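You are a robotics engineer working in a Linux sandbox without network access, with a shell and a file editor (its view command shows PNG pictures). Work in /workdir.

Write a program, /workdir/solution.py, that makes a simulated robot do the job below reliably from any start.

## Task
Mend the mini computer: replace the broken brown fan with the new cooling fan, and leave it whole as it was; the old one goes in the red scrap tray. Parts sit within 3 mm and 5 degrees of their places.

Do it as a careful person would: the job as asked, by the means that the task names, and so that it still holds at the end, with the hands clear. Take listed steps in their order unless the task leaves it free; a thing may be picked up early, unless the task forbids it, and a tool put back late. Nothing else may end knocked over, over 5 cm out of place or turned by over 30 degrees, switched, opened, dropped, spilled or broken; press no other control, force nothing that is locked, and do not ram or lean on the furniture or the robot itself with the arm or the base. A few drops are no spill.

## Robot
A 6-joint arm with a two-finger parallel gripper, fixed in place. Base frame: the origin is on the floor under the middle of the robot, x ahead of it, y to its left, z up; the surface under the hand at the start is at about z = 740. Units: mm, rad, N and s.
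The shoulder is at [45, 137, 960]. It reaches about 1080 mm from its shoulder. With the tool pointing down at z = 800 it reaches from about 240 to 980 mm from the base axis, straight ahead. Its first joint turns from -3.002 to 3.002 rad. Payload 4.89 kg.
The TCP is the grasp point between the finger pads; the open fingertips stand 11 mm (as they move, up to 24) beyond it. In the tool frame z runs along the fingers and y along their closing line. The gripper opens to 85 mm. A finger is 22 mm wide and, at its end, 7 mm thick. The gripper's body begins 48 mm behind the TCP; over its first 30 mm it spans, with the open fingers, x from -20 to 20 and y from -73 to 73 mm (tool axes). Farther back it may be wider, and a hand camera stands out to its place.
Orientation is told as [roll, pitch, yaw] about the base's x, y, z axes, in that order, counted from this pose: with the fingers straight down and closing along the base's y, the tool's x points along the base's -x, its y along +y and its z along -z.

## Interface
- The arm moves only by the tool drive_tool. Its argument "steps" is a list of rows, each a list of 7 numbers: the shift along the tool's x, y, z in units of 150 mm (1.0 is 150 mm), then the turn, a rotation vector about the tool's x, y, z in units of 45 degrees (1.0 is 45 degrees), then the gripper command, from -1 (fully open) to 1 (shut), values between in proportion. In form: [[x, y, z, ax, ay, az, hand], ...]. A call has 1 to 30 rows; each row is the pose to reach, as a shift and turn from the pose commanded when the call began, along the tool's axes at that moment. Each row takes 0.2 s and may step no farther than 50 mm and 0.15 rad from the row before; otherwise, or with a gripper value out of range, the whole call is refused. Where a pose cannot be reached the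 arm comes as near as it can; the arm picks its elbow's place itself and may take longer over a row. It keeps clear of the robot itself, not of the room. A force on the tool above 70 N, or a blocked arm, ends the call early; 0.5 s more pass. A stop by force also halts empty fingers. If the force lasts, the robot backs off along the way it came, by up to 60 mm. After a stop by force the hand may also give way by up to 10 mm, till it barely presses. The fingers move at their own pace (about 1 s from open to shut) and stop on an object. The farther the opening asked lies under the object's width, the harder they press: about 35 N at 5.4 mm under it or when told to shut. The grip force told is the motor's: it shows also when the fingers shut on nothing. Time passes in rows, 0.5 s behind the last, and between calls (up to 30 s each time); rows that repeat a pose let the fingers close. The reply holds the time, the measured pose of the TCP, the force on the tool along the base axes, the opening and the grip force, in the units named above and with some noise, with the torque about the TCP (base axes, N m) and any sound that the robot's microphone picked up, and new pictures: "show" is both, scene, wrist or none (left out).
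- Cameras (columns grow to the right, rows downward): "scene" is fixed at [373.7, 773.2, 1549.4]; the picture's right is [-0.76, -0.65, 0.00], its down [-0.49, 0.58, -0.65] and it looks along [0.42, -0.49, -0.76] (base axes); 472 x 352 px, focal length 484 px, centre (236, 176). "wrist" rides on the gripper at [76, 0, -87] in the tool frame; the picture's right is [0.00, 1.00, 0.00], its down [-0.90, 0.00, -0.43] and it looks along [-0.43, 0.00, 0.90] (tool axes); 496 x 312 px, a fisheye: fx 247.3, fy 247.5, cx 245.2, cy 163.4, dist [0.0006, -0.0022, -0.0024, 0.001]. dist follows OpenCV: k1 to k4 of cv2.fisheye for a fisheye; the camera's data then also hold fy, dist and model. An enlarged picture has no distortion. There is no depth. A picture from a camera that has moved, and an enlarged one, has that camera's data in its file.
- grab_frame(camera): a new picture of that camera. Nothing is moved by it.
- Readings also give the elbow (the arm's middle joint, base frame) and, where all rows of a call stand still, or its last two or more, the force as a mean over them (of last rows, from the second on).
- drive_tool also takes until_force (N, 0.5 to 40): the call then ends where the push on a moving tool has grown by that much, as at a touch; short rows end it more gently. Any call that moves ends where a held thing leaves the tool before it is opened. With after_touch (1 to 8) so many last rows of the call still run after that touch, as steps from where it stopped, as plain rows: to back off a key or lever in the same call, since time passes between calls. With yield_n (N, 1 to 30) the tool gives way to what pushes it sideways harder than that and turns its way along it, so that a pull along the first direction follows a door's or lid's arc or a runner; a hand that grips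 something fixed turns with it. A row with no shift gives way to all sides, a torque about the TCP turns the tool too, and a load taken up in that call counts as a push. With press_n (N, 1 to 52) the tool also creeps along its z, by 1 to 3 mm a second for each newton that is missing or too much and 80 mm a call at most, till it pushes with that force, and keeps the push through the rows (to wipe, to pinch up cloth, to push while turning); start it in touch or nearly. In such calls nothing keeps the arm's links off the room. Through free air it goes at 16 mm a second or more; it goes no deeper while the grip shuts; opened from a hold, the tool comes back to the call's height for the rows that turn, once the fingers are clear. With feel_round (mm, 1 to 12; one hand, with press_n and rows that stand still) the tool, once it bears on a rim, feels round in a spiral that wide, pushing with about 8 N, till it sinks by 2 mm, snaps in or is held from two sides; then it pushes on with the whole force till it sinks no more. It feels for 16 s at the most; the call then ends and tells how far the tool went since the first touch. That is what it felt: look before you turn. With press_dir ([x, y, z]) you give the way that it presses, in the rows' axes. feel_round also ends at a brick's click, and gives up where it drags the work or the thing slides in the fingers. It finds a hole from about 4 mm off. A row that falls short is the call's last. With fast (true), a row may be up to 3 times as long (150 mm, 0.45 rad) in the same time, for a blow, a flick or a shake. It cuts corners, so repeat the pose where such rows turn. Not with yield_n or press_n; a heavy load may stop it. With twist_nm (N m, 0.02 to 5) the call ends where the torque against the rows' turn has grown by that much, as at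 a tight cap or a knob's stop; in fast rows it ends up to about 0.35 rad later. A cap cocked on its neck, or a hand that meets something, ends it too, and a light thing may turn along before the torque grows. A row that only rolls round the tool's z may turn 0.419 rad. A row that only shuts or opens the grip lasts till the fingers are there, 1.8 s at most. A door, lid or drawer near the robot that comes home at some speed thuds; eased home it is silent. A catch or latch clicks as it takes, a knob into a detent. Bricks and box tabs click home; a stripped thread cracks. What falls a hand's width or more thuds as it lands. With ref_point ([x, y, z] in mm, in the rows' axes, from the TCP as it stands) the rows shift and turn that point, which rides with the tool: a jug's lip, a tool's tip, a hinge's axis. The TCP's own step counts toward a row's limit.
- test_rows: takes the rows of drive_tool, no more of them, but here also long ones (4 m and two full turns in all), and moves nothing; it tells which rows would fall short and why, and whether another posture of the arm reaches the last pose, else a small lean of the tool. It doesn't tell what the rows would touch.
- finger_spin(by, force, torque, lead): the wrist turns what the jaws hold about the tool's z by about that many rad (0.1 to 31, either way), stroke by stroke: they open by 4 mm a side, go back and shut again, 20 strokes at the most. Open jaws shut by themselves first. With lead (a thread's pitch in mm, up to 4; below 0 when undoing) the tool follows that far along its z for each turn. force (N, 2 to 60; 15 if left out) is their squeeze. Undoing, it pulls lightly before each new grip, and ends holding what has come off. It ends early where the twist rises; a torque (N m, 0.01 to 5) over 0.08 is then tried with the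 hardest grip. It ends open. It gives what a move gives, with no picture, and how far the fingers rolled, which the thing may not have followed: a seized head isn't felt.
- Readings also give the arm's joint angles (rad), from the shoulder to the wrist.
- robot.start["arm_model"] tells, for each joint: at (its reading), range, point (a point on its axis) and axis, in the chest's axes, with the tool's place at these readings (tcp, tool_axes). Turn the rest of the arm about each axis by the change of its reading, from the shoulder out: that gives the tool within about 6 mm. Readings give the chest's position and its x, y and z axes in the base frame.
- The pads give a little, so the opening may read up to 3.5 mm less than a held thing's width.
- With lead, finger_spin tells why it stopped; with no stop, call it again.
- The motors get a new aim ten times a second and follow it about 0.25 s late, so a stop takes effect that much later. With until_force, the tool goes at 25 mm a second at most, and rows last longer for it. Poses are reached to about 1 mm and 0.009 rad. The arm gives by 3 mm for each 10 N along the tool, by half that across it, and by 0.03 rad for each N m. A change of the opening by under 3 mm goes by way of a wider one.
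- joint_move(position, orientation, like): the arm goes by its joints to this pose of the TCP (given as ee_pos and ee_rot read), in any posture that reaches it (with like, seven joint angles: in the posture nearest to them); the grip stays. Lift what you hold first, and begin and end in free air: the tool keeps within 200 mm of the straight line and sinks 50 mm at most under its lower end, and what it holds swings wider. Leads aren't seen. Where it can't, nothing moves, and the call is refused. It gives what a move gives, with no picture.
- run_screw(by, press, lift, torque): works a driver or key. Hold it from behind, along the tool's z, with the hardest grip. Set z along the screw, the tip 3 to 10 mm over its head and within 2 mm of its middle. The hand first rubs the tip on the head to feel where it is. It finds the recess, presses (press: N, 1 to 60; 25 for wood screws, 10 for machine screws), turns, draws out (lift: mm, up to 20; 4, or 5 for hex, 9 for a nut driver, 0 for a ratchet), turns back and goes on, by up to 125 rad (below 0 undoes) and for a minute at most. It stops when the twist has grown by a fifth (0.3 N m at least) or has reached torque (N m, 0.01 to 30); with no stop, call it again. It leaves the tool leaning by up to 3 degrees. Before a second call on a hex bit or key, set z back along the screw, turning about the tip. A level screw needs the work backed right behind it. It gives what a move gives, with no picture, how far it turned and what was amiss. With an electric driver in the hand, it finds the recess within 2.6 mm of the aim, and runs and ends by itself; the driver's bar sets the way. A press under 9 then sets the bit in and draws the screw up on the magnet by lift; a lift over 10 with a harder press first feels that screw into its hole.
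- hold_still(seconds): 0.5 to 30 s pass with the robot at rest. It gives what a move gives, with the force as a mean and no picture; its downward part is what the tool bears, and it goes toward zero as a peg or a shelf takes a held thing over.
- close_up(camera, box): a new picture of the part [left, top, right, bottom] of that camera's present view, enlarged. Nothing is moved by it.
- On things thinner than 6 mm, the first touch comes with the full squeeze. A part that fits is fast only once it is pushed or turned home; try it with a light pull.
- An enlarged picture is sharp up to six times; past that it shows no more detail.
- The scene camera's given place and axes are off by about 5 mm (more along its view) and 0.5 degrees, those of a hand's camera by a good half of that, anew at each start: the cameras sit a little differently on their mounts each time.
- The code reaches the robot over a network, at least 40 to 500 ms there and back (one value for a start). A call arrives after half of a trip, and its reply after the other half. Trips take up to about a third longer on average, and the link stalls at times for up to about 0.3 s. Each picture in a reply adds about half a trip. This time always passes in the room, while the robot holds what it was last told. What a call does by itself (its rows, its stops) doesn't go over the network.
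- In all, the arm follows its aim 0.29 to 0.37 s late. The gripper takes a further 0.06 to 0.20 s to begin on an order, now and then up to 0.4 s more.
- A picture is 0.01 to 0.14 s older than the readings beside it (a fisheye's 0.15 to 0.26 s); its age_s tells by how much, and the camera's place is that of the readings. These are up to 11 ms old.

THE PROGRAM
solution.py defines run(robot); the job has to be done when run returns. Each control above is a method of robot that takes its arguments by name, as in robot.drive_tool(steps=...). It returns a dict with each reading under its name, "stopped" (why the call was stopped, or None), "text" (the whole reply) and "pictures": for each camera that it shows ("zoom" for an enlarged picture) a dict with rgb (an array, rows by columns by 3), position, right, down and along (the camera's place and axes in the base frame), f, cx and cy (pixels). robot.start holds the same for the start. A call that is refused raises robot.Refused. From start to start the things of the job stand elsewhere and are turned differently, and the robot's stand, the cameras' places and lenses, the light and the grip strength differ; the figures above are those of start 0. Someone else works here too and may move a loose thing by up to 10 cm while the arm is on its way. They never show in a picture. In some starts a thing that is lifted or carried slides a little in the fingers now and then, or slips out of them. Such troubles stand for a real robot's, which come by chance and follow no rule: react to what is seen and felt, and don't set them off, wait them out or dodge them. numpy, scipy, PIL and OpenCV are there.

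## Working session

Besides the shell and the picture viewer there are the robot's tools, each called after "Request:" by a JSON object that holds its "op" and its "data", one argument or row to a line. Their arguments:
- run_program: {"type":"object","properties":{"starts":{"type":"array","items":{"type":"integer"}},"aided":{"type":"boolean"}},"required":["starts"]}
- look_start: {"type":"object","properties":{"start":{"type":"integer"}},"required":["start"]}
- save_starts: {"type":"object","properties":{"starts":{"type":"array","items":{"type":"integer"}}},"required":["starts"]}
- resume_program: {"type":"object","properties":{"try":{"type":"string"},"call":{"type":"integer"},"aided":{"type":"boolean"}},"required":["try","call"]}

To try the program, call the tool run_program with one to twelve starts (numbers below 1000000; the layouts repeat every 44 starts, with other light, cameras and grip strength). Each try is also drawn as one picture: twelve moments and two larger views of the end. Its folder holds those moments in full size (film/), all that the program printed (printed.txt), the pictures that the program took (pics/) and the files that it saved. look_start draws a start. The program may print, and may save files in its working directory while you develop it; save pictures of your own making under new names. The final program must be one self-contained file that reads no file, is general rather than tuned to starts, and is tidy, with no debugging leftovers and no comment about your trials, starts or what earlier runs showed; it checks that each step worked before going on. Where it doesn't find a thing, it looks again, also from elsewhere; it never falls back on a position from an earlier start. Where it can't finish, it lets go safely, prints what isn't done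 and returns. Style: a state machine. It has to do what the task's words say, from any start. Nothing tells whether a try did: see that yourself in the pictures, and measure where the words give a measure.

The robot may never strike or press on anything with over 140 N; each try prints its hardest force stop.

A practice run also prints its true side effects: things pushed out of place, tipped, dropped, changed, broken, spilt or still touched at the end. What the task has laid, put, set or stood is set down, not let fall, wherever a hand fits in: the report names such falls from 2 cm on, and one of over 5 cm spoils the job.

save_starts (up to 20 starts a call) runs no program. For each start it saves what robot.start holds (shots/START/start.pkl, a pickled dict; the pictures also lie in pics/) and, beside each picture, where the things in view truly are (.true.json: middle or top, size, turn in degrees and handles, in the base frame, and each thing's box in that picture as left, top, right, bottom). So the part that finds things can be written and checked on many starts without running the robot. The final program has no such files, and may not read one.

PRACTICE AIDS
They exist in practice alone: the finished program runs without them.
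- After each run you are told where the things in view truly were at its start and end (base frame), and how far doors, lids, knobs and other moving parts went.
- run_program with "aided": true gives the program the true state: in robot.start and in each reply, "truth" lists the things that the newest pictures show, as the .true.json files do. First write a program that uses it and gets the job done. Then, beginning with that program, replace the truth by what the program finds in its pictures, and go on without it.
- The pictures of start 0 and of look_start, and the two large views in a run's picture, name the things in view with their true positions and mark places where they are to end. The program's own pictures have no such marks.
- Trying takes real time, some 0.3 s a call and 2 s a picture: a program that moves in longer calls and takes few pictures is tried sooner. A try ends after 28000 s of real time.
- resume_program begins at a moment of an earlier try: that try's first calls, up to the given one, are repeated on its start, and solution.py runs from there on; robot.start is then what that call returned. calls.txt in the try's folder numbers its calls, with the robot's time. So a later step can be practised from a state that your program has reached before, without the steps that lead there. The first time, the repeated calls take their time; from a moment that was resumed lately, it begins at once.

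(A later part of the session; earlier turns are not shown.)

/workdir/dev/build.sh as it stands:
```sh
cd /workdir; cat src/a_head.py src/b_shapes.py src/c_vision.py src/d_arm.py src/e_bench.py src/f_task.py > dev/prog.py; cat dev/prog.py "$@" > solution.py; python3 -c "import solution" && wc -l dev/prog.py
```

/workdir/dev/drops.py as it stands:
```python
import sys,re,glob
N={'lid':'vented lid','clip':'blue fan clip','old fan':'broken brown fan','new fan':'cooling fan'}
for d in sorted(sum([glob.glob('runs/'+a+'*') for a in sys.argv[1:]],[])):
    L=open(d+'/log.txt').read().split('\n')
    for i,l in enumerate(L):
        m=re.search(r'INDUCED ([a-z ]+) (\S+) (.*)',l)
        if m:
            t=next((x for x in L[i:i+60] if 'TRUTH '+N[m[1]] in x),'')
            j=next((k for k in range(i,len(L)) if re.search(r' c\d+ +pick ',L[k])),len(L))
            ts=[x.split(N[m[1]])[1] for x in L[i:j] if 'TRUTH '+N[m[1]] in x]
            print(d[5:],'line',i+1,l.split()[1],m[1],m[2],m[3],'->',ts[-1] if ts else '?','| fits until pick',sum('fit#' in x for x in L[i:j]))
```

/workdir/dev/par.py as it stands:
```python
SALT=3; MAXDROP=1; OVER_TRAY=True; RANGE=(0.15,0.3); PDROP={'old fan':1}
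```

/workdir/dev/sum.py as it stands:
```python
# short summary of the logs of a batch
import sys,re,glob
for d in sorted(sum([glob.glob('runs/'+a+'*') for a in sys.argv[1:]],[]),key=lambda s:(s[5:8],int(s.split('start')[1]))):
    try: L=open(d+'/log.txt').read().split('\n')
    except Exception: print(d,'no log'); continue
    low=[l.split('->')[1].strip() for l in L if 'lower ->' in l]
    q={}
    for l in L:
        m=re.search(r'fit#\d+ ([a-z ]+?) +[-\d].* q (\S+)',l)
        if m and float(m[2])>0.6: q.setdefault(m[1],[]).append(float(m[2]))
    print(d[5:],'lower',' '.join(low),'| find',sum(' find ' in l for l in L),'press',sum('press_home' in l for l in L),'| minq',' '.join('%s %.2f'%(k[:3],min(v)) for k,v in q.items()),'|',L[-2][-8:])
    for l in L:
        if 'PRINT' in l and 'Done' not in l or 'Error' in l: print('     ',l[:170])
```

Request:
{"op": "run_program", "data": {
  "starts": [0,28],
  "aided": true
}}

```text
start 0: the program ran to its end; ended at 349 s after 178 calls; force stops 0; side effects: none; picture: runs/024_start0/film.png
truly, at the start (base frame, mm): mini computer case middle [781.0, 527.0, 770.0], turned -123.0 degrees; cooling fan middle [688.0, 366.0, 747.0], turned -113.0 degrees; vented lid middle [781.0, 527.0, 805.0], turned -123.0 degrees; red scrap tray top [765.0, 236.0, 744.0], turned 76.0 degrees; red scrap tray middle [765.0, 236.0, 752.0], turned 76.0 degrees
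truly, at the end (base frame, mm): mini computer case middle [781.0, 526.0, 770.0], turned -123.0 degrees; vented lid middle [781.0, 526.0, 805.0], turned -123.0 degrees; broken brown fan middle [763.0, 236.0, 751.0], turned -104.0 degrees; red scrap tray top [765.0, 236.0, 744.0], turned 76.0 degrees; red scrap tray middle [765.0, 236.0, 752.0], turned 76.0 degrees
Done: the new fan is in, the computer is closed and the old fan is in the tray.

start 28: the program ran to its end; ended at 657 s after 247 calls; force stops 0; side effects: none; picture: runs/024_start28/film.png
truly, at the start (base frame, mm): mini computer case middle [913.0, -27.0, 770.0], turned -131.0 degrees; cooling fan middle [749.0, -137.0, 747.0], turned 124.0 degrees; vented lid middle [913.0, -27.0, 805.0], turned -131.0 degrees; red scrap tray top [735.0, -375.0, 744.0], turned -127.0 degrees
truly, at the end (base frame, mm): mini computer case middle [912.0, -27.0, 770.0], turned -131.0 degrees; vented lid middle [912.0, -27.0, 805.0], turned -131.0 degrees; broken brown fan middle [735.0, -375.0, 751.0], turned -127.0 degrees; red scrap tray top [735.0, -375.0, 744.0], turned -127.0 degrees; red scrap tray middle [735.0, -375.0, 752.0], turned -127.0 degrees
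Trouble with the step to take the lid off: stopped in row 17: the held thing left the tool; the commanded pose is now the measured
Trouble with the step to take the fan clip off: stopped in row 21: the held thing left the tool; the commanded pose is now the mea
Trouble with the step to put the old fan in the tray: stopped in row 21: the held thing left the tool; the commanded pose is now t
Trouble with the step to put the lid back: stopped in row 7: the held thing left the tool; the commanded pose is now the measured 
Done: the new fan is in, the computer is closed and the old fan is in the tray.
```

```bash
cd /workdir && python3 dev/sum.py 024_; grep -E "c[0-9]+ +(insert|park|locate case|fit_|close_lid|pick)|lower|TRUTH (cool|fan clip|blue)" runs/024_start0/log.txt | cut -c1-120 | tail -60
```

```text
024_start0 lower 0.3 0.1 -0.2 -0.1 -0.4 0.3 0.2 0.2 1.4 0.2 | find 0 press 0 | minq lid 0.93 tra 0.89 new 0.87 cas 0.84 cli 0.85 old 0.90 | 8 cpu 22
024_start28 lower -0.0 -0.5 -0.3 -0.2 0.1 0.1 1.4 0.2 | find 0 press 0 | minq lid 0.90 tra 0.78 new 0.87 cas 0.82 cli 0.82 old 0.79 | 7 cpu 69
        52.3 c30  PRINT Trouble with the step to take the lid off: stopped in row 17: the held thing left the tool; the commanded pose is now the measured one
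       130.8 c60  PRINT Trouble with the step to take the fan clip off: stopped in row 21: the held thing left the tool; the commanded pose is now the measured one
       223.1 c89  PRINT Trouble with the step to put the old fan in the tray: stopped in row 21: the held thing left the tool; the commanded pose is now the measured one
       545.6 c207 PRINT Trouble with the step to put the lid back: stopped in row 7: the held thing left the tool; the commanded pose is now the measured one
 128.0 c73    lower -> -0.2
 134.3 c79  fit_new_fan
 137.7 c81  pick new fan
 146.6 c85          TRUTH cooling fan [687.0, 366.0, 747.0] -113.0 0
 149.2 c86          TRUTH cooling fan [689.0, 366.0, 762.0] -113.0 0
 151.6 c87          TRUTH cooling fan [689.0, 365.0, 823.0] -113.0 0
 153.7 c88  insert
 153.7 c89          TRUTH cooling fan [782.0, 526.0, 824.0] -123.0 0
 157.9 c89  park
 157.9 c90          TRUTH cooling fan [619.0, 280.0, 824.0] -113.0 0
 162.8 c92          TRUTH cooling fan [619.0, 280.0, 748.0] -113.0 0
 169.6 c92    lower -> -0.1
 169.6 c93          TRUTH cooling fan [619.0, 280.0, 747.0] -113.0 0
 173.9 c95  locate case
 179.5 c98  fit_new_fan
 183.7 c100 pick new fan
 193.7 c104         TRUTH cooling fan [618.0, 280.0, 761.0] -113.0 0
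 196.0 c105         TRUTH cooling fan [618.0, 279.0, 823.0] -113.0 0
 198.1 c106 insert
 198.1 c107         TRUTH cooling fan [781.0, 526.0, 823.0] -123.0 0
 203.5 c108         TRUTH cooling fan [781.0, 526.0, 824.0] -123.0 0
 203.5 c109         TRUTH cooling fan [781.0, 526.0, 788.0] -123.0 0
 208.4 c110         TRUTH cooling fan [781.0, 526.0, 774.0] -123.0 0
 212.6 c110   lower -> -0.4
 212.6 c111         TRUTH cooling fan [781.0, 526.0, 773.0] -123.0 0
 216.7 c113 fit_new_fan
 218.6 c115 fit_clip
 221.8 c117 pick clip
 230.2 c121         TRUTH blue fan clip [640.0, 620.0, 748.0] -124.0 0
 232.2 c122         TRUTH blue fan clip [640.0, 621.0, 761.0] -124.0 0
 234.5 c123         TRUTH blue fan clip [640.0, 620.0, 820.0] -124.0 0
 236.6 c124 insert
 236.6 c125         TRUTH blue fan clip [639.0, 620.0, 823.0] -124.0 0
 238.6 c126         TRUTH blue fan clip [781.0, 526.0, 824.0] -124.0 0
 242.1 c126 park
 242.1 c127         TRUTH blue fan clip [639.0, 619.0, 823.0] -124.0 0
 245.6 c129         TRUTH blue fan clip [639.0, 619.0, 748.0] -124.0 0
 252.2 c129   lower -> 0.3
 252.2 c130         TRUTH blue fan clip [639.0, 619.0, 747.0] -124.0 0
 256.6 c132 locate case
 261.2 c135 fit_clip
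 264.3 c137 pick clip
 271.1 c140         TRUTH blue fan clip [640.0, 620.0, 747.0] -124.0 0
 272.9 c141         TRUTH blue fan clip [639.0, 619.0, 762.0] -123.0 0
 275.2 c142         TRUTH blue fan clip [638.0, 620.0, 823.0] -123.0 0
 277.3 c143 insert
 277.3 c144         TRUTH blue fan clip [782.0, 525.0, 824.0] -123.0 0
 281.3 c146         TRUTH blue fan clip [781.0, 526.0, 803.0] -123.0 0
 284.7 c147         TRUTH blue fan clip [781.0, 526.0, 789.0] -123.0 0
 288.8 c147   lower -> 0.2
 291.9 c148   lower -> 0.2
 296.2 c151 fit_clip
 297.8 c153 close_lid
 297.8 c153 locate case
 303.5 c156 pick lid
 318.1 c163 insert
 329.2 c167   lower -> 1.4
 332.4 c168   lower -> 0.2
 332.4 c169         TRUTH cooling fan [780.0, 526.0, 773.0] -123.0 0
 336.9 c171 close_lid
```

```bash
cd /workdir && grep -h "^SALT" runs/018_start36/solution.py runs/019_*/solution.py | sort | uniq -c; ls -d runs/019_*; cat dev/drop.py; grep -h "^SALT" runs/018_start36/solution.py > dev/par.py; grep -q RANGE dev/par.py || echo "; RANGE=(-0.3,1.4)" ; cat dev/par.py
```

```text
      1 SALT=2; MAXDROP=3; RANGE=(-0.3,1.4); PDROP={'lid':.35,'clip':.45,'old fan':.5,'new fan':.6}
runs/019_start0

# ---- practice only: lets go of the carried part at chosen places
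_D=dict(n=0,part=None,t=None); _DR=None
_drv=Arm.drive
def _drop_drive(s,poses,**o):
    global _DR
    b=_S['r'].bench
    if _DR is None: _DR=np.random.default_rng(int(abs(s.reading['ee_pos'][0]*1000+s.reading['wrist_force'][0]*100))+SALT)
    if b.held is not _D['part']:
        _D['part']=b.held
        _D['t']=_DR.uniform(*RANGE) if b.held is not None and _D['n']<MAXDROP and _DR.random()<PDROP.get(b.held.name,0) else None
    if b.held is not None and _D['t'] is not None and len(poses)>1 and s.grip>0:
        P=[between(b.poses[TRAY if b.held is OLD_FAN and OVER_TRAY else CASE],p@b.in_hand)[:3,3] for p in [s.aim]+list(poses)]
        u=np.array([max(abs(p[0])/80,abs(p[1])/70) for p in P]); t=_D['t']
        k=None
        if t<0:
            ks=[i for i in range(1,len(P)) if u[i]<0.1 and P[i][2]-b.held.rest_height()>30+16+t*60 and P[i-1][2]-b.held.rest_height()<=30+16+t*60 or u[i]<0.1 and P[i][2]-b.held.rest_height()<=30+16+t*60<P[i-1][2]-b.held.rest_height()]
            k=ks[0]-1 if ks else None
        else:
            ks=np.nonzero((u[1:]-t)*(u[:-1]-t)<0)[0]; k=ks[0] if len(ks) else None
        if k is not None:
            _D['t']=None; _D['n']+=1
            ps=list(poses[:k+4]); ps+=[ps[-1]]*(k+4-len(ps)); ps=ps[:30]
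            steps=[between(s.aim,p) for p in ps]; g=1-2*(_S['r'].width+14)/85
            rows=[[*(HAND_TO_TOOL*x[:3,3]/150),*(HAND_TO_TOOL*turn_of(x)*4/np.pi),1.0 if i<k else g] for i,x in enumerate(steps)]
            _l('INDUCED',b.held.name,round(t,2),np.round(P[k+1]))
            s.note(s.robot.drive_tool(steps=np.array(rows).tolist())); s.aim=ps[-1]
            s.note(s.robot.drive_tool(steps=[[0,0,0,0,0,0,1.0]],show='scene'))
            return 'the held thing left the tool'
    return _drv(s,poses,**o)
Arm.drive=_drop_drive
SALT=2; MAXDROP=3; RANGE=(-0.3,1.4); PDROP={'lid':.35,'clip':.45,'old fan':.5,'new fan':.6}
```

```bash
cd /workdir && echo "SALT=2; MAXDROP=3; OVER_TRAY=False; RANGE=(-0.3,1.4); PDROP={'lid':.35,'clip':.45,'old fan':.5,'new fan':.6}" > dev/par.py && sh dev/build.sh dev/hook.py dev/par.py dev/drop.py
```

```text
1296 dev/prog.py
```

Request:
{"op": "run_program", "data": {
  "starts": [36,31,2,5,8,11,14,19,23,29,34,39],
  "aided": true
}}

```text
start 36: the program ran to its end; ended at 362 s after 168 calls; force stops 0; side effects: none; picture: runs/025_start36/film.png
truly, at the start (base frame, mm): mini computer case middle [612.0, 443.0, 770.0], turned -134.0 degrees; cooling fan middle [664.0, 285.0, 747.0], turned 94.0 degrees; vented lid middle [612.0, 443.0, 805.0], turned -134.0 degrees; red scrap tray top [825.0, 133.0, 744.0], turned -54.0 degrees; red scrap tray middle [825.0, 133.0, 752.0], turned -54.0 degrees
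truly, at the end (base frame, mm): mini computer case middle [611.0, 443.0, 770.0], turned -134.0 degrees; vented lid middle [611.0, 443.0, 805.0], turned -134.0 degrees; broken brown fan middle [823.0, 132.0, 751.0], turned -54.0 degrees; red scrap tray top [825.0, 133.0, 744.0], turned -54.0 degrees; red scrap tray middle [825.0, 133.0, 752.0], turned -54.0 degrees
Trouble with the step to take the fan clip off: the held thing left the tool
Trouble with the step to put the clip back: the part slipped out of the fingers
Done: the new fan is in, the computer is closed and the old fan is in the tray.

start 31: the program ran to its end; ended at 1060 s after 329 calls; force stops 0; side effects: none; picture: runs/025_start31/film.png
truly, at the start (base frame, mm): mini computer case middle [550.0, 435.0, 770.0], turned -40.0 degrees; cooling fan middle [763.0, 261.0, 747.0], turned 90.0 degrees; vented lid middle [550.0, 435.0, 805.0], turned -40.0 degrees; red scrap tray top [629.0, 131.0, 744.0], turned -54.0 degrees; red scrap tray middle [629.0, 131.0, 752.0], turned -54.0 degrees
truly, at the end (base frame, mm): mini computer case middle [550.0, 435.0, 770.0], turned -40.0 degrees; cooling fan middle [763.0, 261.0, 747.0], turned 90.0 degrees; blue fan clip middle [366.0, 486.0, 747.0], turned -67.0 degrees; vented lid middle [450.0, 260.0, 752.0], turned -40.0 degrees; broken brown fan middle [557.0, 396.0, 775.0], turned -40.0 degrees; red scrap tray top [629.0, 131.0, 744.0], turned -54.0 degrees; red scrap tray middle [629.0, 131.0, 752.0], turned -54.0 degrees
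Trouble with the step to take the lid off: the held thing left the tool
Trouble with the step to take the fan clip off: the held thing left the tool
Trouble with the step to put the old fan in the tray: the held thing left the tool
Trouble with the step to put the old fan in the tray: the fingers met something on their way to the old fan
Trouble with the step to put the old fan in the tray: the fingers met something on their way to the old fan
Trouble with the step to put the old fan in the tray: the fingers met something on their way to the old fan
Trouble with the step to put the old fan in the tray: the fingers met something on their way to the old fan
Trouble with the step to put the old fan in the tray: the fingers met something on their way to the old fan
Trouble with the step to put the old fan in the tray: the fingers met something on their way to the old fan
Trouble with the step to put the old fan in the tray: the fingers met something on their way to the old fan
Trouble with the step to put the old fan in the tray: the fingers met something on their way to the old fan
Trouble with the step to put the old fan in the tray: the fingers met something on their way to the old fan
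Trouble with the step to put the old fan in the tray: the fingers met something on their way to the old fan
Trouble with the step to put the old fan in the tray: the fingers met something on their way to the old fan
Not done: put the old fan in the tray; fit the new fan; put the clip back; put the lid back; check the result

start 2: the program ran to its end; ended at 614 s after 265 calls; force stops 0; side effects: none; picture: runs/025_start2/film.png
truly, at the start (base frame, mm): mini computer case middle [544.0, 437.0, 770.0], turned -36.0 degrees; cooling fan middle [586.0, 267.0, 747.0], turned 97.0 degrees; vented lid middle [544.0, 437.0, 805.0], turned -36.0 degrees; red scrap tray top [775.0, 346.0, 744.0], turned -78.0 degrees; red scrap tray middle [775.0, 346.0, 752.0], turned -78.0 degrees
truly, at the end (base frame, mm): mini computer case middle [543.0, 437.0, 770.0], turned -36.0 degrees; vented lid middle [543.0, 437.0, 805.0], turned -36.0 degrees; broken brown fan middle [777.0, 345.0, 751.0], turned -78.0 degrees; red scrap tray top [775.0, 346.0, 744.0], turned -78.0 degrees; red scrap tray middle [775.0, 346.0, 752.0], turned -78.0 degrees
Trouble with the step to fit the new fan: the held thing left the tool
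Trouble with the step to put the clip back: the held thing left the tool
Trouble with the step to put the clip back: the clip is no longer between the fingers
Trouble with the step to put the clip back: the held thing left the tool
Done: the new fan is in, the computer is closed and the old fan is in the tray.

start 5: the program ran to its end; ended at 842 s after 275 calls; force stops 0; side effects: none; picture: runs/025_start5/film.png
truly, at the start (base frame, mm): mini computer case middle [658.0, 525.0, 770.0], turned -147.0 degrees; cooling fan middle [778.0, 353.0, 747.0], turned -58.0 degrees; vented lid middle [658.0, 525.0, 805.0], turned -147.0 degrees; red scrap tray top [802.0, 188.0, 744.0], turned -81.0 degrees
truly, at the end (base frame, mm): mini computer case middle [658.0, 525.0, 770.0], turned -147.0 degrees; cooling fan middle [778.0, 353.0, 747.0], turned -58.0 degrees; blue fan clip middle [457.0, 555.0, 747.0], turned 148.0 degrees; vented lid middle [480.0, 371.0, 752.0], turned -147.0 degrees; broken brown fan middle [658.0, 526.0, 773.0], turned -148.0 degrees; red scrap tray top [802.0, 188.0, 744.0], turned -81.0 degrees
Trouble with the step to take the fan clip off: the held thing left the tool
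Trouble with the step to take the fan clip off: the fingers met something on their way to the clip
Trouble with the step to take the fan clip off: the fingers met something on their way to the clip
Trouble with the step to take the fan clip off: the fingers met something on their way to the clip
Trouble with the step to take the fan clip off: the fingers met something on their way to the clip
Trouble with the step to take the fan clip off: the fingers met something on their way to the clip
Trouble with the step to take the fan clip off: the fingers missed the clip
Trouble with the step to take the fan clip off: the fingers met something on their way to the clip
Trouble with the step to take the fan clip off: the fingers missed the clip
Trouble with the step to take the fan clip off: the fingers met something on their way to the clip
Trouble with the step to take the fan clip off: the fingers missed the clip
Not done: take the fan clip off; put the old fan in the tray; fit the new fan; put the clip back; put the lid back; check the result

start 8: the program ran to its end; ended at 550 s after 238 calls; force stops 0; side effects: none; picture: runs/025_start8/film.png
truly, at the start (base frame, mm): mini computer case middle [523.0, 478.0, 770.0], turned -92.0 degrees; cooling fan middle [743.0, 436.0, 747.0], turned -52.0 degrees; vented lid middle [523.0, 478.0, 805.0], turned -92.0 degrees; red scrap tray top [553.0, 239.0, 744.0], turned -52.0 degrees
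truly, at the end (base frame, mm): mini computer case middle [523.0, 478.0, 770.0], turned -92.0 degrees; vented lid middle [523.0, 478.0, 805.0], turned -91.0 degrees; broken brown fan middle [554.0, 240.0, 751.0], turned -52.0 degrees; red scrap tray top [554.0, 238.0, 744.0], turned -52.0 degrees; red scrap tray middle [554.0, 238.0, 752.0], turned -52.0 degrees
Trouble with the step to take the fan clip off: the held thing left the tool
Trouble with the step to fit the new fan: the held thing left the tool
Trouble with the step to fit the new fan: the new fan hangs askew and has to be taken anew
Trouble with the step to fit the new fan: the new fan hangs askew and has to be taken anew
Done: the new fan is in, the computer is closed and the old fan is in the tray.

start 11: the program ran to its end; ended at 746 s after 262 calls; force stops 0; side effects: none; picture: runs/025_start11/film.png
truly, at the start (base frame, mm): mini computer case middle [694.0, 551.0, 770.0], turned -38.0 degrees; cooling fan middle [754.0, 349.0, 747.0], turned 157.0 degrees; vented lid middle [694.0, 551.0, 805.0], turned -38.0 degrees; red scrap tray top [661.0, 156.0, 744.0], turned -91.0 degrees
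truly, at the end (base frame, mm): mini computer case middle [694.0, 551.0, 770.0], turned -38.0 degrees; vented lid middle [694.0, 551.0, 805.0], turned -38.0 degrees; broken brown fan middle [662.0, 156.0, 751.0], turned -91.0 degrees; red scrap tray top [661.0, 156.0, 744.0], turned -91.0 degrees; red scrap tray middle [661.0, 156.0, 752.0], turned -91.0 degrees
Trouble with the step to take the lid off: the held thing left the tool
Trouble with the step to take the lid off: the held thing left the tool
Trouble with the step to take the fan clip off: the held thing left the tool
Trouble with the step to take the fan clip off: the clip cannot be set down
Done: the new fan is in, the computer is closed and the old fan is in the tray.

start 14: the program ran to its end; ended at 778 s after 265 calls; force stops 0; side effects: none; picture: runs/025_start14/film.png
truly, at the start (base frame, mm): mini computer case middle [701.0, 413.0, 770.0], turned -3.0 degrees; cooling fan middle [615.0, 217.0, 747.0], turned -94.0 degrees; vented lid middle [701.0, 413.0, 805.0], turned -3.0 degrees; red scrap tray top [761.0, 184.0, 744.0], turned -116.0 degrees
truly, at the end (base frame, mm): mini computer case middle [716.0, 405.0, 770.0], turned 0.0 degrees; vented lid middle [716.0, 405.0, 805.0], turned 1.0 degrees; broken brown fan middle [762.0, 183.0, 751.0], turned -115.0 degrees; red scrap tray top [761.0, 184.0, 744.0], turned -116.0 degrees; red scrap tray middle [761.0, 184.0, 752.0], turned -116.0 degrees
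Trouble with the step to put the old fan in the tray: the held thing left the tool
Trouble with the step to put the old fan in the tray: the held thing left the tool
Trouble with the step to put the old fan in the tray: the old fan hangs askew and has to be taken anew
Trouble with the step to fit the new fan: the part slipped out of the fingers
Done: the new fan is in, the computer is closed and the old fan is in the tray.

start 19: the program ran to its end; ended at 504 s after 215 calls; force stops 0; side effects: none; picture: runs/025_start19/film.png
truly, at the start (base frame, mm): mini computer case middle [608.0, 441.0, 770.0], turned -118.0 degrees; cooling fan middle [762.0, 429.0, 747.0], turned -98.0 degrees; vented lid middle [608.0, 441.0, 805.0], turned -118.0 degrees; red scrap tray top [877.0, 203.0, 744.0], turned -124.0 degrees; red scrap tray middle [877.0, 203.0, 752.0], turned -124.0 degrees
truly, at the end (base frame, mm): mini computer case middle [607.0, 441.0, 770.0], turned -118.0 degrees; vented lid middle [607.0, 441.0, 805.0], turned -118.0 degrees; broken brown fan middle [878.0, 202.0, 751.0], turned -123.0 degrees; red scrap tray top [877.0, 203.0, 744.0], turned -124.0 degrees; red scrap tray middle [877.0, 203.0, 752.0], turned -124.0 degrees
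Trouble with the step to take the fan clip off: the held thing left the tool
Trouble with the step to take the fan clip off: the held thing left the tool
Trouble with the step to take the fan clip off: the held thing left the tool
Done: the new fan is in, the computer is closed and the old fan is in the tray.

start 23: the program ran to its end; ended at 600 s after 239 calls; force stops 0; side effects: none; picture: runs/025_start23/film.png
truly, at the start (base frame, mm): mini computer case middle [573.0, 471.0, 770.0], turned -82.0 degrees; cooling fan middle [718.0, 319.0, 747.0], turned -81.0 degrees; vented lid middle [573.0, 471.0, 805.0], turned -82.0 degrees; red scrap tray top [621.0, 173.0, 744.0], turned -98.0 degrees; red scrap tray middle [621.0, 173.0, 752.0], turned -98.0 degrees
truly, at the end (base frame, mm): mini computer case middle [573.0, 471.0, 770.0], turned -82.0 degrees; vented lid middle [573.0, 471.0, 805.0], turned -82.0 degrees; broken brown fan middle [622.0, 172.0, 751.0], turned -99.0 degrees; red scrap tray top [621.0, 173.0, 744.0], turned -98.0 degrees; red scrap tray middle [621.0, 173.0, 752.0], turned -98.0 degrees
Trouble with the step to take the lid off: the held thing left the tool
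Trouble with the step to take the fan clip off: the held thing left the tool
Trouble with the step to put the old fan in the tray: the held thing left the tool
Done: the new fan is in, the computer is closed and the old fan is in the tray.

start 29: the program ran to its end; ended at 570 s after 233 calls; force stops 0; side effects: none; picture: runs/025_start29/film.png
truly, at the start (base frame, mm): mini computer case middle [577.0, 497.0, 770.0], turned -150.0 degrees; cooling fan middle [715.0, 316.0, 747.0], turned 119.0 degrees; vented lid middle [577.0, 497.0, 805.0], turned -150.0 degrees; red scrap tray top [789.0, 488.0, 744.0], turned 61.0 degrees
truly, at the end (base frame, mm): mini computer case middle [577.0, 497.0, 770.0], turned -150.0 degrees; vented lid middle [577.0, 497.0, 805.0], turned -149.0 degrees; broken brown fan middle [788.0, 489.0, 751.0], turned -29.0 degrees; red scrap tray top [789.0, 488.0, 744.0], turned 61.0 degrees; red scrap tray middle [789.0, 488.0, 752.0], turned 61.0 degrees
Trouble with the step to put the old fan in the tray: the held thing left the tool
Trouble with the step to put the old fan in the tray: the old fan hangs askew and has to be taken anew
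Trouble with the step to fit the new fan: the held thing left the tool
Done: the new fan is in, the computer is closed and the old fan is in the tray.

start 34: the program ran to its end; ended at 656 s after 250 calls; force stops 0; side effects: none; picture: runs/025_start34/film.png
truly, at the start (base frame, mm): mini computer case middle [640.0, 602.0, 770.0], turned -95.0 degrees; cooling fan middle [724.0, 374.0, 747.0], turned 100.0 degrees; vented lid middle [640.0, 602.0, 805.0], turned -95.0 degrees; red scrap tray top [590.0, 393.0, 744.0], turned -23.0 degrees; red scrap tray middle [590.0, 393.0, 752.0], turned -23.0 degrees
truly, at the end (base frame, mm): mini computer case middle [639.0, 601.0, 770.0], turned -95.0 degrees; vented lid middle [639.0, 601.0, 805.0], turned -95.0 degrees; broken brown fan middle [588.0, 393.0, 751.0], turned -23.0 degrees; red scrap tray top [590.0, 393.0, 744.0], turned -23.0 degrees; red scrap tray middle [590.0, 393.0, 752.0], turned -23.0 degrees
Trouble with the step to take the lid off: the held thing left the tool
Trouble with the step to fit the new fan: the held thing left the tool
Trouble with the step to fit the new fan: the new fan hangs askew and has to be taken anew
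Trouble with the step to fit the new fan: the new fan hangs askew and has to be taken anew
Done: the new fan is in, the computer is closed and the old fan is in the tray.

start 39: the program ran to its end; ended at 582 s after 211 calls; force stops 0; side effects: none; picture: runs/025_start39/film.png
truly, at the start (base frame, mm): mini computer case middle [615.0, 520.0, 770.0], turned -64.0 degrees; cooling fan middle [697.0, 372.0, 747.0], turned -99.0 degrees; vented lid middle [615.0, 520.0, 805.0], turned -64.0 degrees; red scrap tray top [755.0, 158.0, 744.0], turned -67.0 degrees; red scrap tray middle [755.0, 158.0, 752.0], turned -67.0 degrees
truly, at the end (base frame, mm): mini computer case middle [615.0, 520.0, 770.0], turned -64.0 degrees; vented lid middle [615.0, 520.0, 805.0], turned -64.0 degrees; broken brown fan middle [761.0, 160.0, 751.0], turned -158.0 degrees; red scrap tray top [755.0, 158.0, 744.0], turned -67.0 degrees; red scrap tray middle [755.0, 158.0, 752.0], turned -67.0 degrees
Trouble with the step to take the fan clip off: the part slipped out of the fingers
Trouble with the step to put the old fan in the tray: the held thing left the tool
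Trouble with the step to fit the new fan: the held thing left the tool
Done: the new fan is in, the computer is closed and the old fan is in the tray.
```

```bash
cd /workdir && python3 dev/drops.py 025_ 2>&1 | cut -c1-200 | head -60; echo; awk '$1>250' runs/025_start31/log.txt | grep -v attitude | cut -c1-170 | head -75
```

```text
025_start11 line 42 c28 lid 0.6 [ 6. 57. 58.] ->  [669.0, 526.0, 812.0] -37.0 0 | fits until pick 2
025_start11 line 78 c54 lid 1.02 [ 8. 77. 58.] ->  [659.0, 514.0, 812.0] -37.0 0 | fits until pick 2
025_start11 line 147 c98 clip 0.85 [-66. -60.  54.] ->  [627.0, 557.0, 789.0] -34.0 34 | fits until pick 2
025_start14 line 111 c66 old fan 0.26 [  7. -18.  54.] ->  [704.0, 404.0, 779.0] -1.0 13 | fits until pick 3
025_start14 line 152 c95 old fan 0.79 [ 23. -65.  58.] ->  [745.0, 361.0, 778.0] -3.0 67 | fits until pick 3
025_start14 line 329 c199 new fan -0.05 [ 0. -1. 50.] ->  [716.0, 406.0, 773.0] 1.0 0 | fits until pick 3
025_start19 line 76 c47 clip -0.12 [-0.  1. 48.] ->  [608.0, 441.0, 790.0] -119.0 0 | fits until pick 2
025_start19 line 109 c70 clip -0.19 [-1.  1. 48.] ->  [610.0, 444.0, 793.0] -120.0 13 | fits until pick 2
025_start19 line 147 c95 clip 0.63 [ 29. -52.  58.] ->  [565.0, 433.0, 788.0] -140.0 33 | fits until pick 2
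025_start2 line 151 c87 new fan 0.67 [ 51. -42.  53.] ->  [560.0, 361.0, 807.0] 126.0 0 | fits until pick 2
025_start2 line 226 c133 clip 0.59 [-46.  -4.  54.] ->  [494.0, 469.0, 762.0] -36.0 0 | fits until pick 2
025_start2 line 296 c179 clip 0.48 [-39.  -2.  53.] ->  [508.0, 461.0, 762.0] -35.0 17 | fits until pick 2
025_start23 line 46 c30 lid 0.99 [-25.  80.  58.] ->  [452.0, 439.0, 779.0] -82.0 26 | fits until pick 2
025_start23 line 119 c78 clip 0.05 [ 8. -3. 54.] ->  [579.0, 420.0, 764.0] 98.0 97 | fits until pick 2
025_start23 line 206 c135 old fan -0.03 [ 1.  1. 54.] ->  [573.0, 472.0, 773.0] -81.0 0 | fits until pick 3
025_start29 line 117 c71 old fan 1.32 [-108.   69.   54.] ->  [684.0, 513.0, 765.0] 107.0 90 | fits until pick 3
025_start29 line 244 c148 new fan 0.76 [-5. 39. 54.] ->  [588.0, 498.0, 778.0] -176.0 12 | fits until pick 2
025_start31 line 45 c30 lid 0.21 [-4. 23. 59.] ->  [542.0, 425.0, 805.0] -40.0 0 | fits until pick 2
025_start31 line 115 c75 clip 1.39 [-111. -108.   53.] ->  [366.0, 486.0, 747.0] -67.0 0 | fits until pick 4
025_start31 line 160 c105 old fan 0.41 [ 40. -27.  53.] ->  [557.0, 397.0, 775.0] -40.0 41 | fits until pick 3
025_start34 line 43 c28 lid 1.02 [-33.  91.  58.] ->  [519.0, 590.0, 781.0] -93.0 28 | fits until pick 2
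025_start34 line 186 c113 new fan 0.61 [34. 16. 53.] ->  [655.0, 560.0, 777.0] -94.0 90 | fits until pick 2
025_start34 line 232 c140 new fan 0.98 [79. 34. 68.] ->  [647.0, 536.0, 782.0] -11.0 90 | fits until pick 2
025_start36 line 81 c47 clip 1.32 [116. -86.  54.] ->  [482.0, 421.0, 747.0] -135.0 0 | fits until pick 4
025_start36 line 204 c118 clip -0.12 [ 0. -0. 46.] ->  [611.0, 443.0, 789.0] -135.0 0 | fits until pick 4
025_start39 line 132 c81 old fan 1.29 [115.  -8.  54.] ->  [657.0, 365.0, 758.0] 127.0 162 | fits until pick 3
025_start39 line 208 c128 new fan 0.09 [ 3.  0. 54.] ->  [618.0, 513.0, 779.0] -69.0 12 | fits until pick 2
025_start5 line 80 c49 clip 0.04 [ 6.  7. 53.] ->  [623.0, 506.0, 759.0] 36.0 180 | fits until pick 2
025_start8 line 82 c49 clip 0.84 [ 20. -60.  54.] ->  [486.0, 464.0, 800.0] -92.0 14 | fits until pick 2
025_start8 line 191 c112 new fan 0.42 [ 4. 23. 54.] ->  [536.0, 446.0, 777.0] -65.0 157 | fits until pick 2
025_start8 line 236 c139 new fan 1.34 [110. -26.  66.] ->  [538.0, 341.0, 759.0] 120.0 30 | fits until pick 2

 255.1 c118       drive   607.4  300.6 1019.6 yaw  136.7 tilt  0.0 err [-0.2 -0.4 -0.4] F [-0.2, -0.2, 0.8] o 66.3  
 255.1 c119    fit#31 old fan   557.2  395.8  775.1 yaw   48.4 tilt 40.1 q 0.84 FALLEN 150.0 9s
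 266.1 c120       drive   590.9  373.1 1019.8 yaw  143.6 tilt  0.2 err [ 0.2 -0.7 -0.2] F [-1.0, 0.7, -0.4] o 66.3  
 272.4 c122       drive   521.8  378.0 1020.3 yaw   26.3 tilt  0.0 err [ 0.4 -0.   0.3] F [0.1, -0.6, -1.1] o 66.3  
 278.5 c124       drive   559.8  435.5 1019.6 yaw  -90.9 tilt  0.2 err [-0.2 -0.2 -0.4] F [-0.1, 0.2, 1.1] o 66.3  
 278.5 c125    fit#32 old fan   557.3  395.5  774.2 yaw -131.4 tilt 40.6 q 0.89 FALLEN 25.0 10s
 278.5 c125 locate tray
 295.3 c126       drive   628.8  130.3  852.2 yaw   34.9 tilt  0.2 err [-0.1 -0.2  0.2] F [-0.1, 0.1, 0.0] o 66.3  
 295.3 c127    fit#33 tray   629.2  130.8  752.5 yaw  125.1 tilt  0.0 q 0.88 e0.83 
 295.3 c127 pick old fan
 295.3 c127   grip w 50 rel tilt 45   550.0  400.5  805.3 yaw  -42.4 tilt  4.9 cost 45.5
 300.3 c128       drive   545.4  401.2  852.5 yaw  -42.4 tilt  5.1 err [-0.7 -0.4  0.5] F [0.1, 0.1, -0.7] o 66.3  
 303.9 c129       drive   549.4  401.1  816.1 yaw  -42.4 tilt  5.1 err [-0.6  0.6 10.8] F [-0.4, 0.3, 0.1] o 66.3  stopped in row 15: the force on the tool changed by as 
 303.9 c129   TROUBLE the fingers met something on their way to the old fan
 303.9 c129 PRINT Trouble with the step to put the old fan in the tray: the fingers met something on their way to the old fan
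 303.9 c129 recover
 303.9 c129 let_go
 306.1 c130       drive   548.3  401.3  840.7 yaw  -42.4 tilt  5.1 err [ 1.3 -0.1 -0.3] F [0.0, -0.5, -0.2] o 66.3  
 307.1 c131 scrap_old_fan
 307.1 c131 locate old fan
 308.6 c132       drive   549.0  401.7  852.0 yaw  -42.4 tilt  5.1 err [0.7 0.4 0. ] F [0.0, 0.1, 0.7] o 66.3  
 308.6 c132 study old fan
 312.0 c133       drive   560.4  436.2 1020.2 yaw  -91.1 tilt  0.2 err [0.3 0.8 0.2] F [-0.5, 0.1, -0.6] o 66.3  
 318.1 c135       drive   521.2  377.1 1019.4 yaw   26.3 tilt  0.2 err [-0.2 -0.7 -0.6] F [0.4, 0.4, 0.6] o 66.3  
 324.3 c137       drive   590.9  373.6 1019.5 yaw  143.3 tilt  0.2 err [ 0.2  0.1 -0.5] F [0.3, -0.2, 0.2] o 66.3  
 324.3 c138    fit#34 old fan   557.2  395.8  774.9 yaw   48.3 tilt 40.4 q 0.82 FALLEN 150.0 9s
 335.4 c139       drive   590.9  373.6 1019.5 yaw  143.3 tilt  0.2 err [ 0.3 -0.2 -0.5] F [-0.5, -0.6, -0.8] o 66.3  
 341.5 c141       drive   521.6  378.1 1019.8 yaw   26.5 tilt  0.3 err [ 0.2  0.  -0.2] F [0.2, -0.1, -1.0] o 66.3  
 347.6 c143       drive   559.6  435.4 1020.0 yaw  -90.9 tilt  0.1 err [-0.4 -0.3  0. ] F [-0.3, -0.8, -0.2] o 66.3  
 347.6 c144    fit#35 old fan   557.2  395.8  774.5 yaw  138.5 tilt 40.5 q 0.84 FALLEN 25.0 11s
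 347.6 c144 locate tray
 364.9 c145       drive   629.1  130.4  852.1 yaw   34.9 tilt  0.2 err [-0.1 -0.4  0.1] F [0.7, 0.0, -0.6] o 66.3  
 364.9 c146    fit#36 tray   629.0  130.9  752.5 yaw  125.2 tilt  0.0 q 0.88 e0.84 
 364.9 c146 pick old fan
 364.9 c146   grip w 50 rel tilt 45   549.8  400.8  805.6 yaw  137.5 tilt  5.1 cost 44.2
 370.7 c147       drive   545.5  401.8  852.2 yaw  137.6 tilt  5.2 err [-0.3 -0.   0.2] F [0.0, -0.4, 0.1] o 66.3  
 374.3 c148       drive   549.2  400.8  817.1 yaw  137.6 tilt  5.1 err [-0.6  0.  11.5] F [0.7, 1.0, -0.1] o 66.3  stopped in row 15: the force on the tool changed by as 
 374.3 c148   TROUBLE the fingers met something on their way to the old fan
 374.3 c148 PRINT Trouble with the step to put the old fan in the tray: the fingers met something on their way to the old fan
 374.3 c148 recover
 374.3 c148 let_go
 376.5 c149       drive   547.2  401.4  840.9 yaw  137.6 tilt  5.1 err [ 0.6 -0.2 -1.1] F [-0.1, -0.2, 0.3] o 66.3  
 377.5 c150 scrap_old_fan
 377.5 c150 locate old fan
 379.0 c151       drive   547.3  401.4  851.4 yaw  137.6 tilt  5.1 err [ 0.1  0.  -0.6] F [-1.1, 0.6, -0.2] o 66.3  
 379.0 c151 study old fan
 385.0 c152       drive   553.2  418.9  935.5 yaw   23.3 tilt  2.7 err [-0.4  0.4 -0.5] F [0.6, -0.9, -0.1] o 66.3  
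 391.0 c153       drive   559.5  435.4 1020.2 yaw  -91.0 tilt  0.0 err [-0.5 -0.3  0.2] F [-0.8, 0.8, 0.1] o 66.3  
 397.1 c155       drive   520.9  378.0 1020.2 yaw   26.3 tilt  0.3 err [-0.4 -0.   0.2] F [0.3, -0.2, -0.7] o 66.3  
 403.2 c157       drive   591.3  373.3 1019.8 yaw  143.5 tilt  0.1 err [ 0.7 -0.5 -0.2] F [-0.5, -0.2, -0.4] o 66.3  
 403.2 c158    fit#37 old fan   557.3  395.7  774.8 yaw   48.4 tilt 40.3 q 0.82 FALLEN 150.0 10s
 414.6 c159       drive   591.2  373.3 1019.8 yaw  143.5 tilt  0.1 err [ 0.5 -0.4 -0.2] F [0.1, -0.6, 0.6] o 66.3  
 420.6 c161       drive   521.7  378.2 1019.7 yaw   26.4 tilt  0.2 err [ 0.3  0.3 -0.3] F [0.1, 0.8, -0.4] o 66.3  
 426.8 c163       drive   559.6  435.6 1019.7 yaw  -91.0 tilt  0.3 err [-0.4  0.  -0.3] F [-0.1, 1.2, 0.3] o 66.3  
 426.8 c164    fit#38 old fan   557.2  395.7  774.1 yaw   48.5 tilt 40.6 q 0.86 FALLEN 25.0 10s
 426.8 c164 locate tray
 443.3 c165       drive   628.8  130.4  852.2 yaw   35.0 tilt  0.3 err [-0.2 -0.5  0.2] F [0.0, -0.2, -0.1] o 66.3  
 443.3 c166    fit#39 tray   629.1  130.9  752.5 yaw  125.2 tilt  0.0 q 0.89 e0.85 
 443.3 c166 pick old fan
 443.3 c166   grip w 50 rel tilt 45   549.9  400.7  805.1 yaw  -42.5 tilt  5.0 cost 45.5
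 448.2 c167       drive   546.2  401.4  852.1 yaw  -42.4 tilt  5.0 err [ 0.3 -0.4  0.1] F [0.6, 0.1, -0.6] o 66.3  
 451.8 c168       drive   548.9  401.1  816.7 yaw  -42.4 tilt  4.9 err [-1.   0.4 11.6] F [1.1, 0.1, -0.3] o 66.3  stopped in row 15: the force on the tool changed by as 
 451.8 c168   TROUBLE the fingers met something on their way to the old fan
 451.8 c168 PRINT Trouble with the step to put the old fan in the tray: the fingers met something on their way to the old fan
 451.8 c168 recover
 451.8 c168 let_go
 454.0 c169       drive   546.8  402.1  841.5 yaw  -42.4 tilt  5.0 err [ 0.   0.6 -0.1] F [-0.2, -0.8, -0.1] o 66.3  
 455.0 c170 scrap_old_fan
 455.0 c170 locate old fan
 456.6 c171       drive   546.8  402.2  851.9 yaw  -42.4 tilt  5.0 err [ 0.   0.1 -0.1] F [0.9, -0.2, -0.4] o 66.3  
 456.6 c171 study old fan
 460.0 c172       drive   559.5  435.1 1020.3 yaw  -90.9 tilt  0.1 err [-0.5 -0.5  0.3] F [-1.0, 0.3, -0.3] o 66.3  
 466.1 c174       drive   521.4  377.9 1019.7 yaw   26.2 tilt  0.3 err [ 0.  -0.1 -0.3] F [-0.3, -0.2, -0.4] o 66.3  
 472.2 c176       drive   590.5  374.3 1019.5 yaw  143.7 tilt  0.0 err [-0.1  0.6 -0.5] F [0.3, 0.3, -0.2] o 66.3  
 472.2 c177    fit#40 old fan   557.2  395.7  774.9 yaw   48.4 tilt 40.3 q 0.83 FALLEN 150.0 9s
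```

```bash
cd /workdir && grep -E "INDUCED|TROUBLE|TRUTH blue|grip w|FALLEN 25|pick|lower|park|in hand|stopped" runs/025_start5/log.txt | cut -c1-160 | uniq | awk '$1>60' | head -120
```

```text
  66.0 c40          TRUTH blue fan clip [658.0, 525.0, 789.0] -147.0 0
  66.0 c42  pick clip
  75.2 c47          TRUTH blue fan clip [659.0, 525.0, 803.0] -147.0 0
  77.6 c48          TRUTH blue fan clip [659.0, 525.0, 824.0] -147.0 0
  79.5 c49    in hand True [  0.3   0.  -22.8] [ 0.1  0.2 -0.1]
  79.5 c49  park
  79.5 c49  INDUCED clip 0.04 [ 6.  7. 53.]
  79.5 c50          TRUTH blue fan clip [623.0, 506.0, 759.0] 36.0 180
  84.4 c52    TROUBLE the held thing left the tool
 126.2 c67     fit#22 clip   622.9  506.0  757.7 yaw  -19.1 tilt 179.3 q 0.81 FALLEN 25.0 7s
 126.2 c67  pick clip
 126.2 c67    grip w 16 rel tilt 165   607.5  527.5  784.0 yaw  126.4 tilt 15.2 cost 142.6
 151.5 c71        drive   605.3  531.6  802.5 yaw  126.2 tilt 15.1 err [-2.2  4.1 18.5] F [0.6, -0.8, 2.0] o 31.8  stopped in row 21: the force on the tool chan
 151.5 c71    TROUBLE the fingers met something on their way to the clip
 201.7 c87     fit#24 clip   623.0  505.9  758.1 yaw  159.0 tilt 178.6 q 0.81 FALLEN 25.0 7s
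 201.7 c87  pick clip
 201.7 c87    grip w 16 rel tilt 165   607.8  527.7  784.4 yaw  -53.6 tilt 15.5 cost 133.8
 216.5 c89        drive   605.4  531.9  802.7 yaw  -53.7 tilt 15.5 err [-2.4  4.2 18.3] F [0.1, -1.0, 0.8] o 31.8  stopped in row 20: the force on the tool chan
 216.5 c89    TROUBLE the fingers met something on their way to the clip
 259.0 c104    fit#26 clip   623.1  506.1  758.0 yaw  158.1 tilt 179.2 q 0.81 FALLEN 25.0 7s
 259.0 c104 pick clip
 259.0 c104   grip w 16 rel tilt 165   607.7  527.6  784.4 yaw  126.4 tilt 15.2 cost 137.6
 282.2 c107       drive   605.4  531.2  802.4 yaw  126.4 tilt 15.2 err [-2.3  3.6 18. ] F [-0.2, -0.7, 0.1] o 31.8  stopped in row 21: the force on the tool cha
 282.2 c107   TROUBLE the fingers met something on their way to the clip
 332.2 c123    fit#28 clip   623.0  506.2  757.8 yaw  154.0 tilt 179.1 q 0.81 FALLEN 25.0 7s
 332.2 c123 pick clip
 332.2 c123   grip w 16 rel tilt 165   607.6  527.7  784.1 yaw  -53.6 tilt 15.2 cost 140.7
 347.5 c125       drive   605.4  532.5  801.9 yaw  -53.7 tilt 15.1 err [-2.2  4.8 17.8] F [-1.1, -0.6, 1.9] o 31.6  stopped in row 21: the force on the tool cha
 347.5 c125   TROUBLE the fingers met something on their way to the clip
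 389.7 c140    fit#30 clip   623.0  506.0  757.6 yaw  142.6 tilt 179.0 q 0.81 FALLEN 25.0 7s
 389.7 c140 pick clip
 389.7 c140   grip w 16 rel tilt 165   607.8  527.5  784.0 yaw  126.4 tilt 15.2 cost 137.6
 413.7 c143       drive   604.9  531.9  802.1 yaw  126.4 tilt 15.3 err [-2.9  4.4 18.1] F [-0.7, -0.5, 1.3] o 31.9  stopped in row 21: the force on the tool cha
 413.7 c143   TROUBLE the fingers met something on their way to the clip
 463.6 c159    fit#32 clip   622.9  506.2  769.3 yaw  -53.8 tilt  1.0 q 0.79 FALLEN 25.0 7s
 463.6 c159 pick clip
 463.6 c159   grip w 33.4 rel tilt 0   619.8  504.2  790.7 yaw   36.2 tilt  1.0 cost 0.2
 483.9 c164         TRUTH blue fan clip [628.0, 498.0, 759.0] 36.0 180
 486.2 c164   TROUBLE the fingers missed the clip
 486.2 c165         TRUTH blue fan clip [628.0, 499.0, 759.0] 38.0 180
 533.0 c180    fit#35 clip   628.5  498.9  758.3 yaw  -18.2 tilt 179.9 q 0.80 FALLEN 25.0 7s
 533.0 c180 pick clip
 533.0 c180   grip w 16 rel tilt 165   644.9  478.2  784.7 yaw  -51.7 tilt 15.1 cost 121.1
 549.5 c183       drive   648.1  475.1  802.6 yaw  -51.7 tilt 15.2 err [ 3.2 -3.1 17.9] F [-0.7, -1.2, 0.8] o 32.0  stopped in row 21: the force on the tool cha
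 549.5 c183   TROUBLE the fingers met something on their way to the clip
 590.7 c198    fit#37 clip   629.1  499.5  769.3 yaw  128.3 tilt  9.2 q 0.76 FALLEN 25.0 7s
 590.7 c198 pick clip
 590.7 c198   grip w 33.4 rel tilt 15   624.2  495.7  794.0 yaw   38.3 tilt  5.8 cost 0.4
 613.5 c203   TROUBLE the fingers missed the clip
 660.5 c219    fit#40 clip   627.2  498.4  760.1 yaw  -52.0 tilt 162.9 q 0.77 FALLEN 25.0 7s
 660.5 c219 pick clip
 660.5 c219   grip w 16 rel tilt 150   653.3  477.9  785.5 yaw  -56.4 tilt 34.2 cost 189.5
 677.1 c222       drive   670.4  470.0  812.7 yaw  -56.6 tilt 34.0 err [17.1 -7.9 27.2] F [0.0, -0.5, 0.0] o 32.5  stopped in row 19: the force on the tool chan
 677.1 c222   TROUBLE the fingers met something on their way to the clip
 719.4 c237    fit#42 clip   628.8  499.5  769.6 yaw  -51.7 tilt  8.6 q 0.77 FALLEN 25.0 9s
 719.4 c237 pick clip
 719.4 c237   grip w 33.4 rel tilt 0   628.2  499.1  791.3 yaw   38.3 tilt  8.6 cost 2.5
 741.3 c242         TRUTH blue fan clip [633.0, 491.0, 759.0] 39.0 180
 743.7 c242   TROUBLE the fingers missed the clip
 791.2 c258    fit#45 clip   633.5  490.6  757.9 yaw  -11.3 tilt 179.6 q 0.80 FALLEN 25.0 8s
 791.2 c258 pick clip
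 791.2 c258   grip w 16 rel tilt 165   649.9  469.9  784.3 yaw  -51.0 tilt 15.1 cost 75.1
 810.1 c261       drive   650.9  469.2  786.5 yaw  -51.2 tilt 15.0 err [ 1.  -0.7  2.2] F [-0.1, -1.0, 0.0] o 31.5  stopped in row 24: the force on the tool cha
 810.1 c263         TRUTH blue fan clip [633.0, 491.0, 759.0] 40.0 180
 812.1 c264         TRUTH blue fan clip [633.0, 491.0, 772.0] 39.0 180
 814.6 c265         TRUTH blue fan clip [632.0, 492.0, 824.0] 39.0 180
 816.8 c266   in hand True [-19.8  -0.2 -33.8] [ -0.9 164.6  -0.6]
 816.8 c266 park
 816.8 c267         TRUTH blue fan clip [386.0, 486.0, 858.0] 135.0 111
 823.3 c268   in hand True [-20.   -0.4 -36.3] [ 0.000e+00  1.616e+02 -1.000e-01]
 823.3 c269         TRUTH blue fan clip [439.0, 540.0, 784.0] 135.0 118
 830.2 c269       drive   430.6  532.2  822.0 yaw   45.3 tilt 48.0 err [-9.5 -9.1 13. ] F [0.0, 0.6, -0.6] o 16.1  stopped in row 28: the force on the tool chan
 830.2 c269   lower -> -1.3
 830.2 c270         TRUTH blue fan clip [457.0, 555.0, 747.0] 148.0 180
```

```bash
cd /workdir && grep -n "TRUTH mini" runs/025_start14/log.txt | cut -c1-110 | head -20; awk '$1>235 && $1<330' runs/025_start14/log.txt | grep -v attitude | cut -c1-175 | head -70
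```

```text
2:   0.0 c1           TRUTH mini computer case [701.0, 413.0, 770.0] -3.0 0
187: 343.4 c121         TRUTH mini computer case [699.0, 413.0, 770.0] -4.0 0
190: 350.6 c122         TRUTH mini computer case [696.0, 413.0, 774.0] -3.0 3
193: 353.3 c123         TRUTH mini computer case [716.0, 405.0, 770.0] 0.0 0
 237.6 c89        drive   704.8  421.0  851.6 yaw   88.9 tilt 13.3 err [-0.3  0.2 -0.4] F [-0.3, 0.4, -0.8] o 65.8  
 242.6 c90        drive   704.2  407.1  794.4 yaw   88.8 tilt 13.3 err [-0.3 -0.2 -0.3] F [0.3, 1.1, -0.1] o 65.8  
 242.6 c91     fit#27 old fan   704.4  403.2  779.3 yaw   -0.9 tilt 13.1 q 0.95 e0.92 6d
 246.2 c92        drive   704.1  407.1  794.6 yaw   88.9 tilt 13.3 err [-0.4 -0.2 -0.1] F [0.5, 0.3, 0.4] o 49.8  
 246.2 c93          TRUTH broken brown fan [704.0, 403.0, 794.0] -1.0 13
 248.9 c93        drive   704.7  406.9  809.6 yaw   88.9 tilt 13.3 err [ 0.2 -0.4  0.9] F [-0.4, -0.1, -0.4] o 49.8  
 248.9 c94          TRUTH broken brown fan [705.0, 404.0, 831.0] -1.0 13
 251.2 c94        drive   704.9  407.8  846.1 yaw   88.9 tilt 13.3 err [0.4 0.5 1.2] F [0.0, 0.9, 0.2] o 49.8  
 251.2 c95     fit#28 old fan   705.5  403.9  830.9 yaw   -1.0 tilt 13.4 q 0.94 e0.90 6d
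 251.2 c95    in hand True [ -0.3  -0.9 -15.7] [ -0.2  -0.1 -90. ]
 251.2 c95  INDUCED old fan 0.79 [ 23. -65.  58.]
 251.2 c96          TRUTH broken brown fan [745.0, 361.0, 778.0] -3.0 67
 259.3 c98    TROUBLE the held thing left the tool
 259.3 c98  PRINT Trouble with the step to put the old fan in the tray: the held thing left the tool
 259.3 c98  recover
 259.3 c98  let_go
 261.5 c99        drive   729.5  309.9  842.8 yaw   39.0 tilt  7.4 err [0. 0. 0.] F [-0.2, -0.3, 0.3] o 66.2  
 264.0 c100       drive   729.9  312.7  867.1 yaw   39.0 tilt  7.4 err [-0.1 -0.4 -0.5] F [0.7, -0.1, -0.3] o 66.2  
 265.3 c101 scrap_old_fan
 265.3 c101 locate old fan
 267.2 c102       drive   729.9  312.7  881.9 yaw   39.0 tilt  7.4 err [0.  0.  0.5] F [0.6, -0.7, 0.6] o 66.2  
 267.2 c102 study old fan
 271.8 c103       drive   735.2  328.9  950.9 yaw  -32.1 tilt  3.8 err [-0.1 -0.2  0.2] F [0.7, -0.3, 0.3] o 66.2  
 276.4 c104       drive   741.3  345.8 1019.4 yaw -103.5 tilt  0.1 err [ 0.6  0.3 -0.6] F [-0.1, -0.1, 0.5] o 66.2  
 283.4 c106       drive   690.9  296.8 1020.3 yaw   14.1 tilt  0.2 err [ 0.2 -0.5  0.3] F [0.3, 0.1, 0.0] o 66.2  
 290.5 c108       drive   757.3  277.8 1019.9 yaw  131.5 tilt  0.3 err [-0.2 -0.7 -0.1] F [-0.4, -0.4, -0.8] o 66.2  
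 290.5 c109    fit#29 old fan   746.2  360.3  779.3 yaw   -3.3 tilt 66.3 q 0.84 FALLEN 150.0 10s
 303.2 c110       drive   775.6  333.4 1019.9 yaw  135.7 tilt  0.2 err [-0.4 -0.2 -0.1] F [-0.2, 0.1, 0.1] o 66.2  
 310.1 c112       drive   707.5  347.9 1019.8 yaw   17.8 tilt  0.2 err [-0.6 -0.2 -0.2] F [-1.3, 0.2, -0.5] o 66.2  
 317.1 c114       drive   754.3  399.3 1020.1 yaw -100.1 tilt  0.1 err [-0.6 -0.   0.1] F [-0.2, 0.8, 0.5] o 66.2  
 317.1 c115    fit#30 old fan   746.1  360.7  777.6 yaw  176.6 tilt 67.0 q 0.80 FALLEN 25.0 10s
 317.1 c115 locate tray
```

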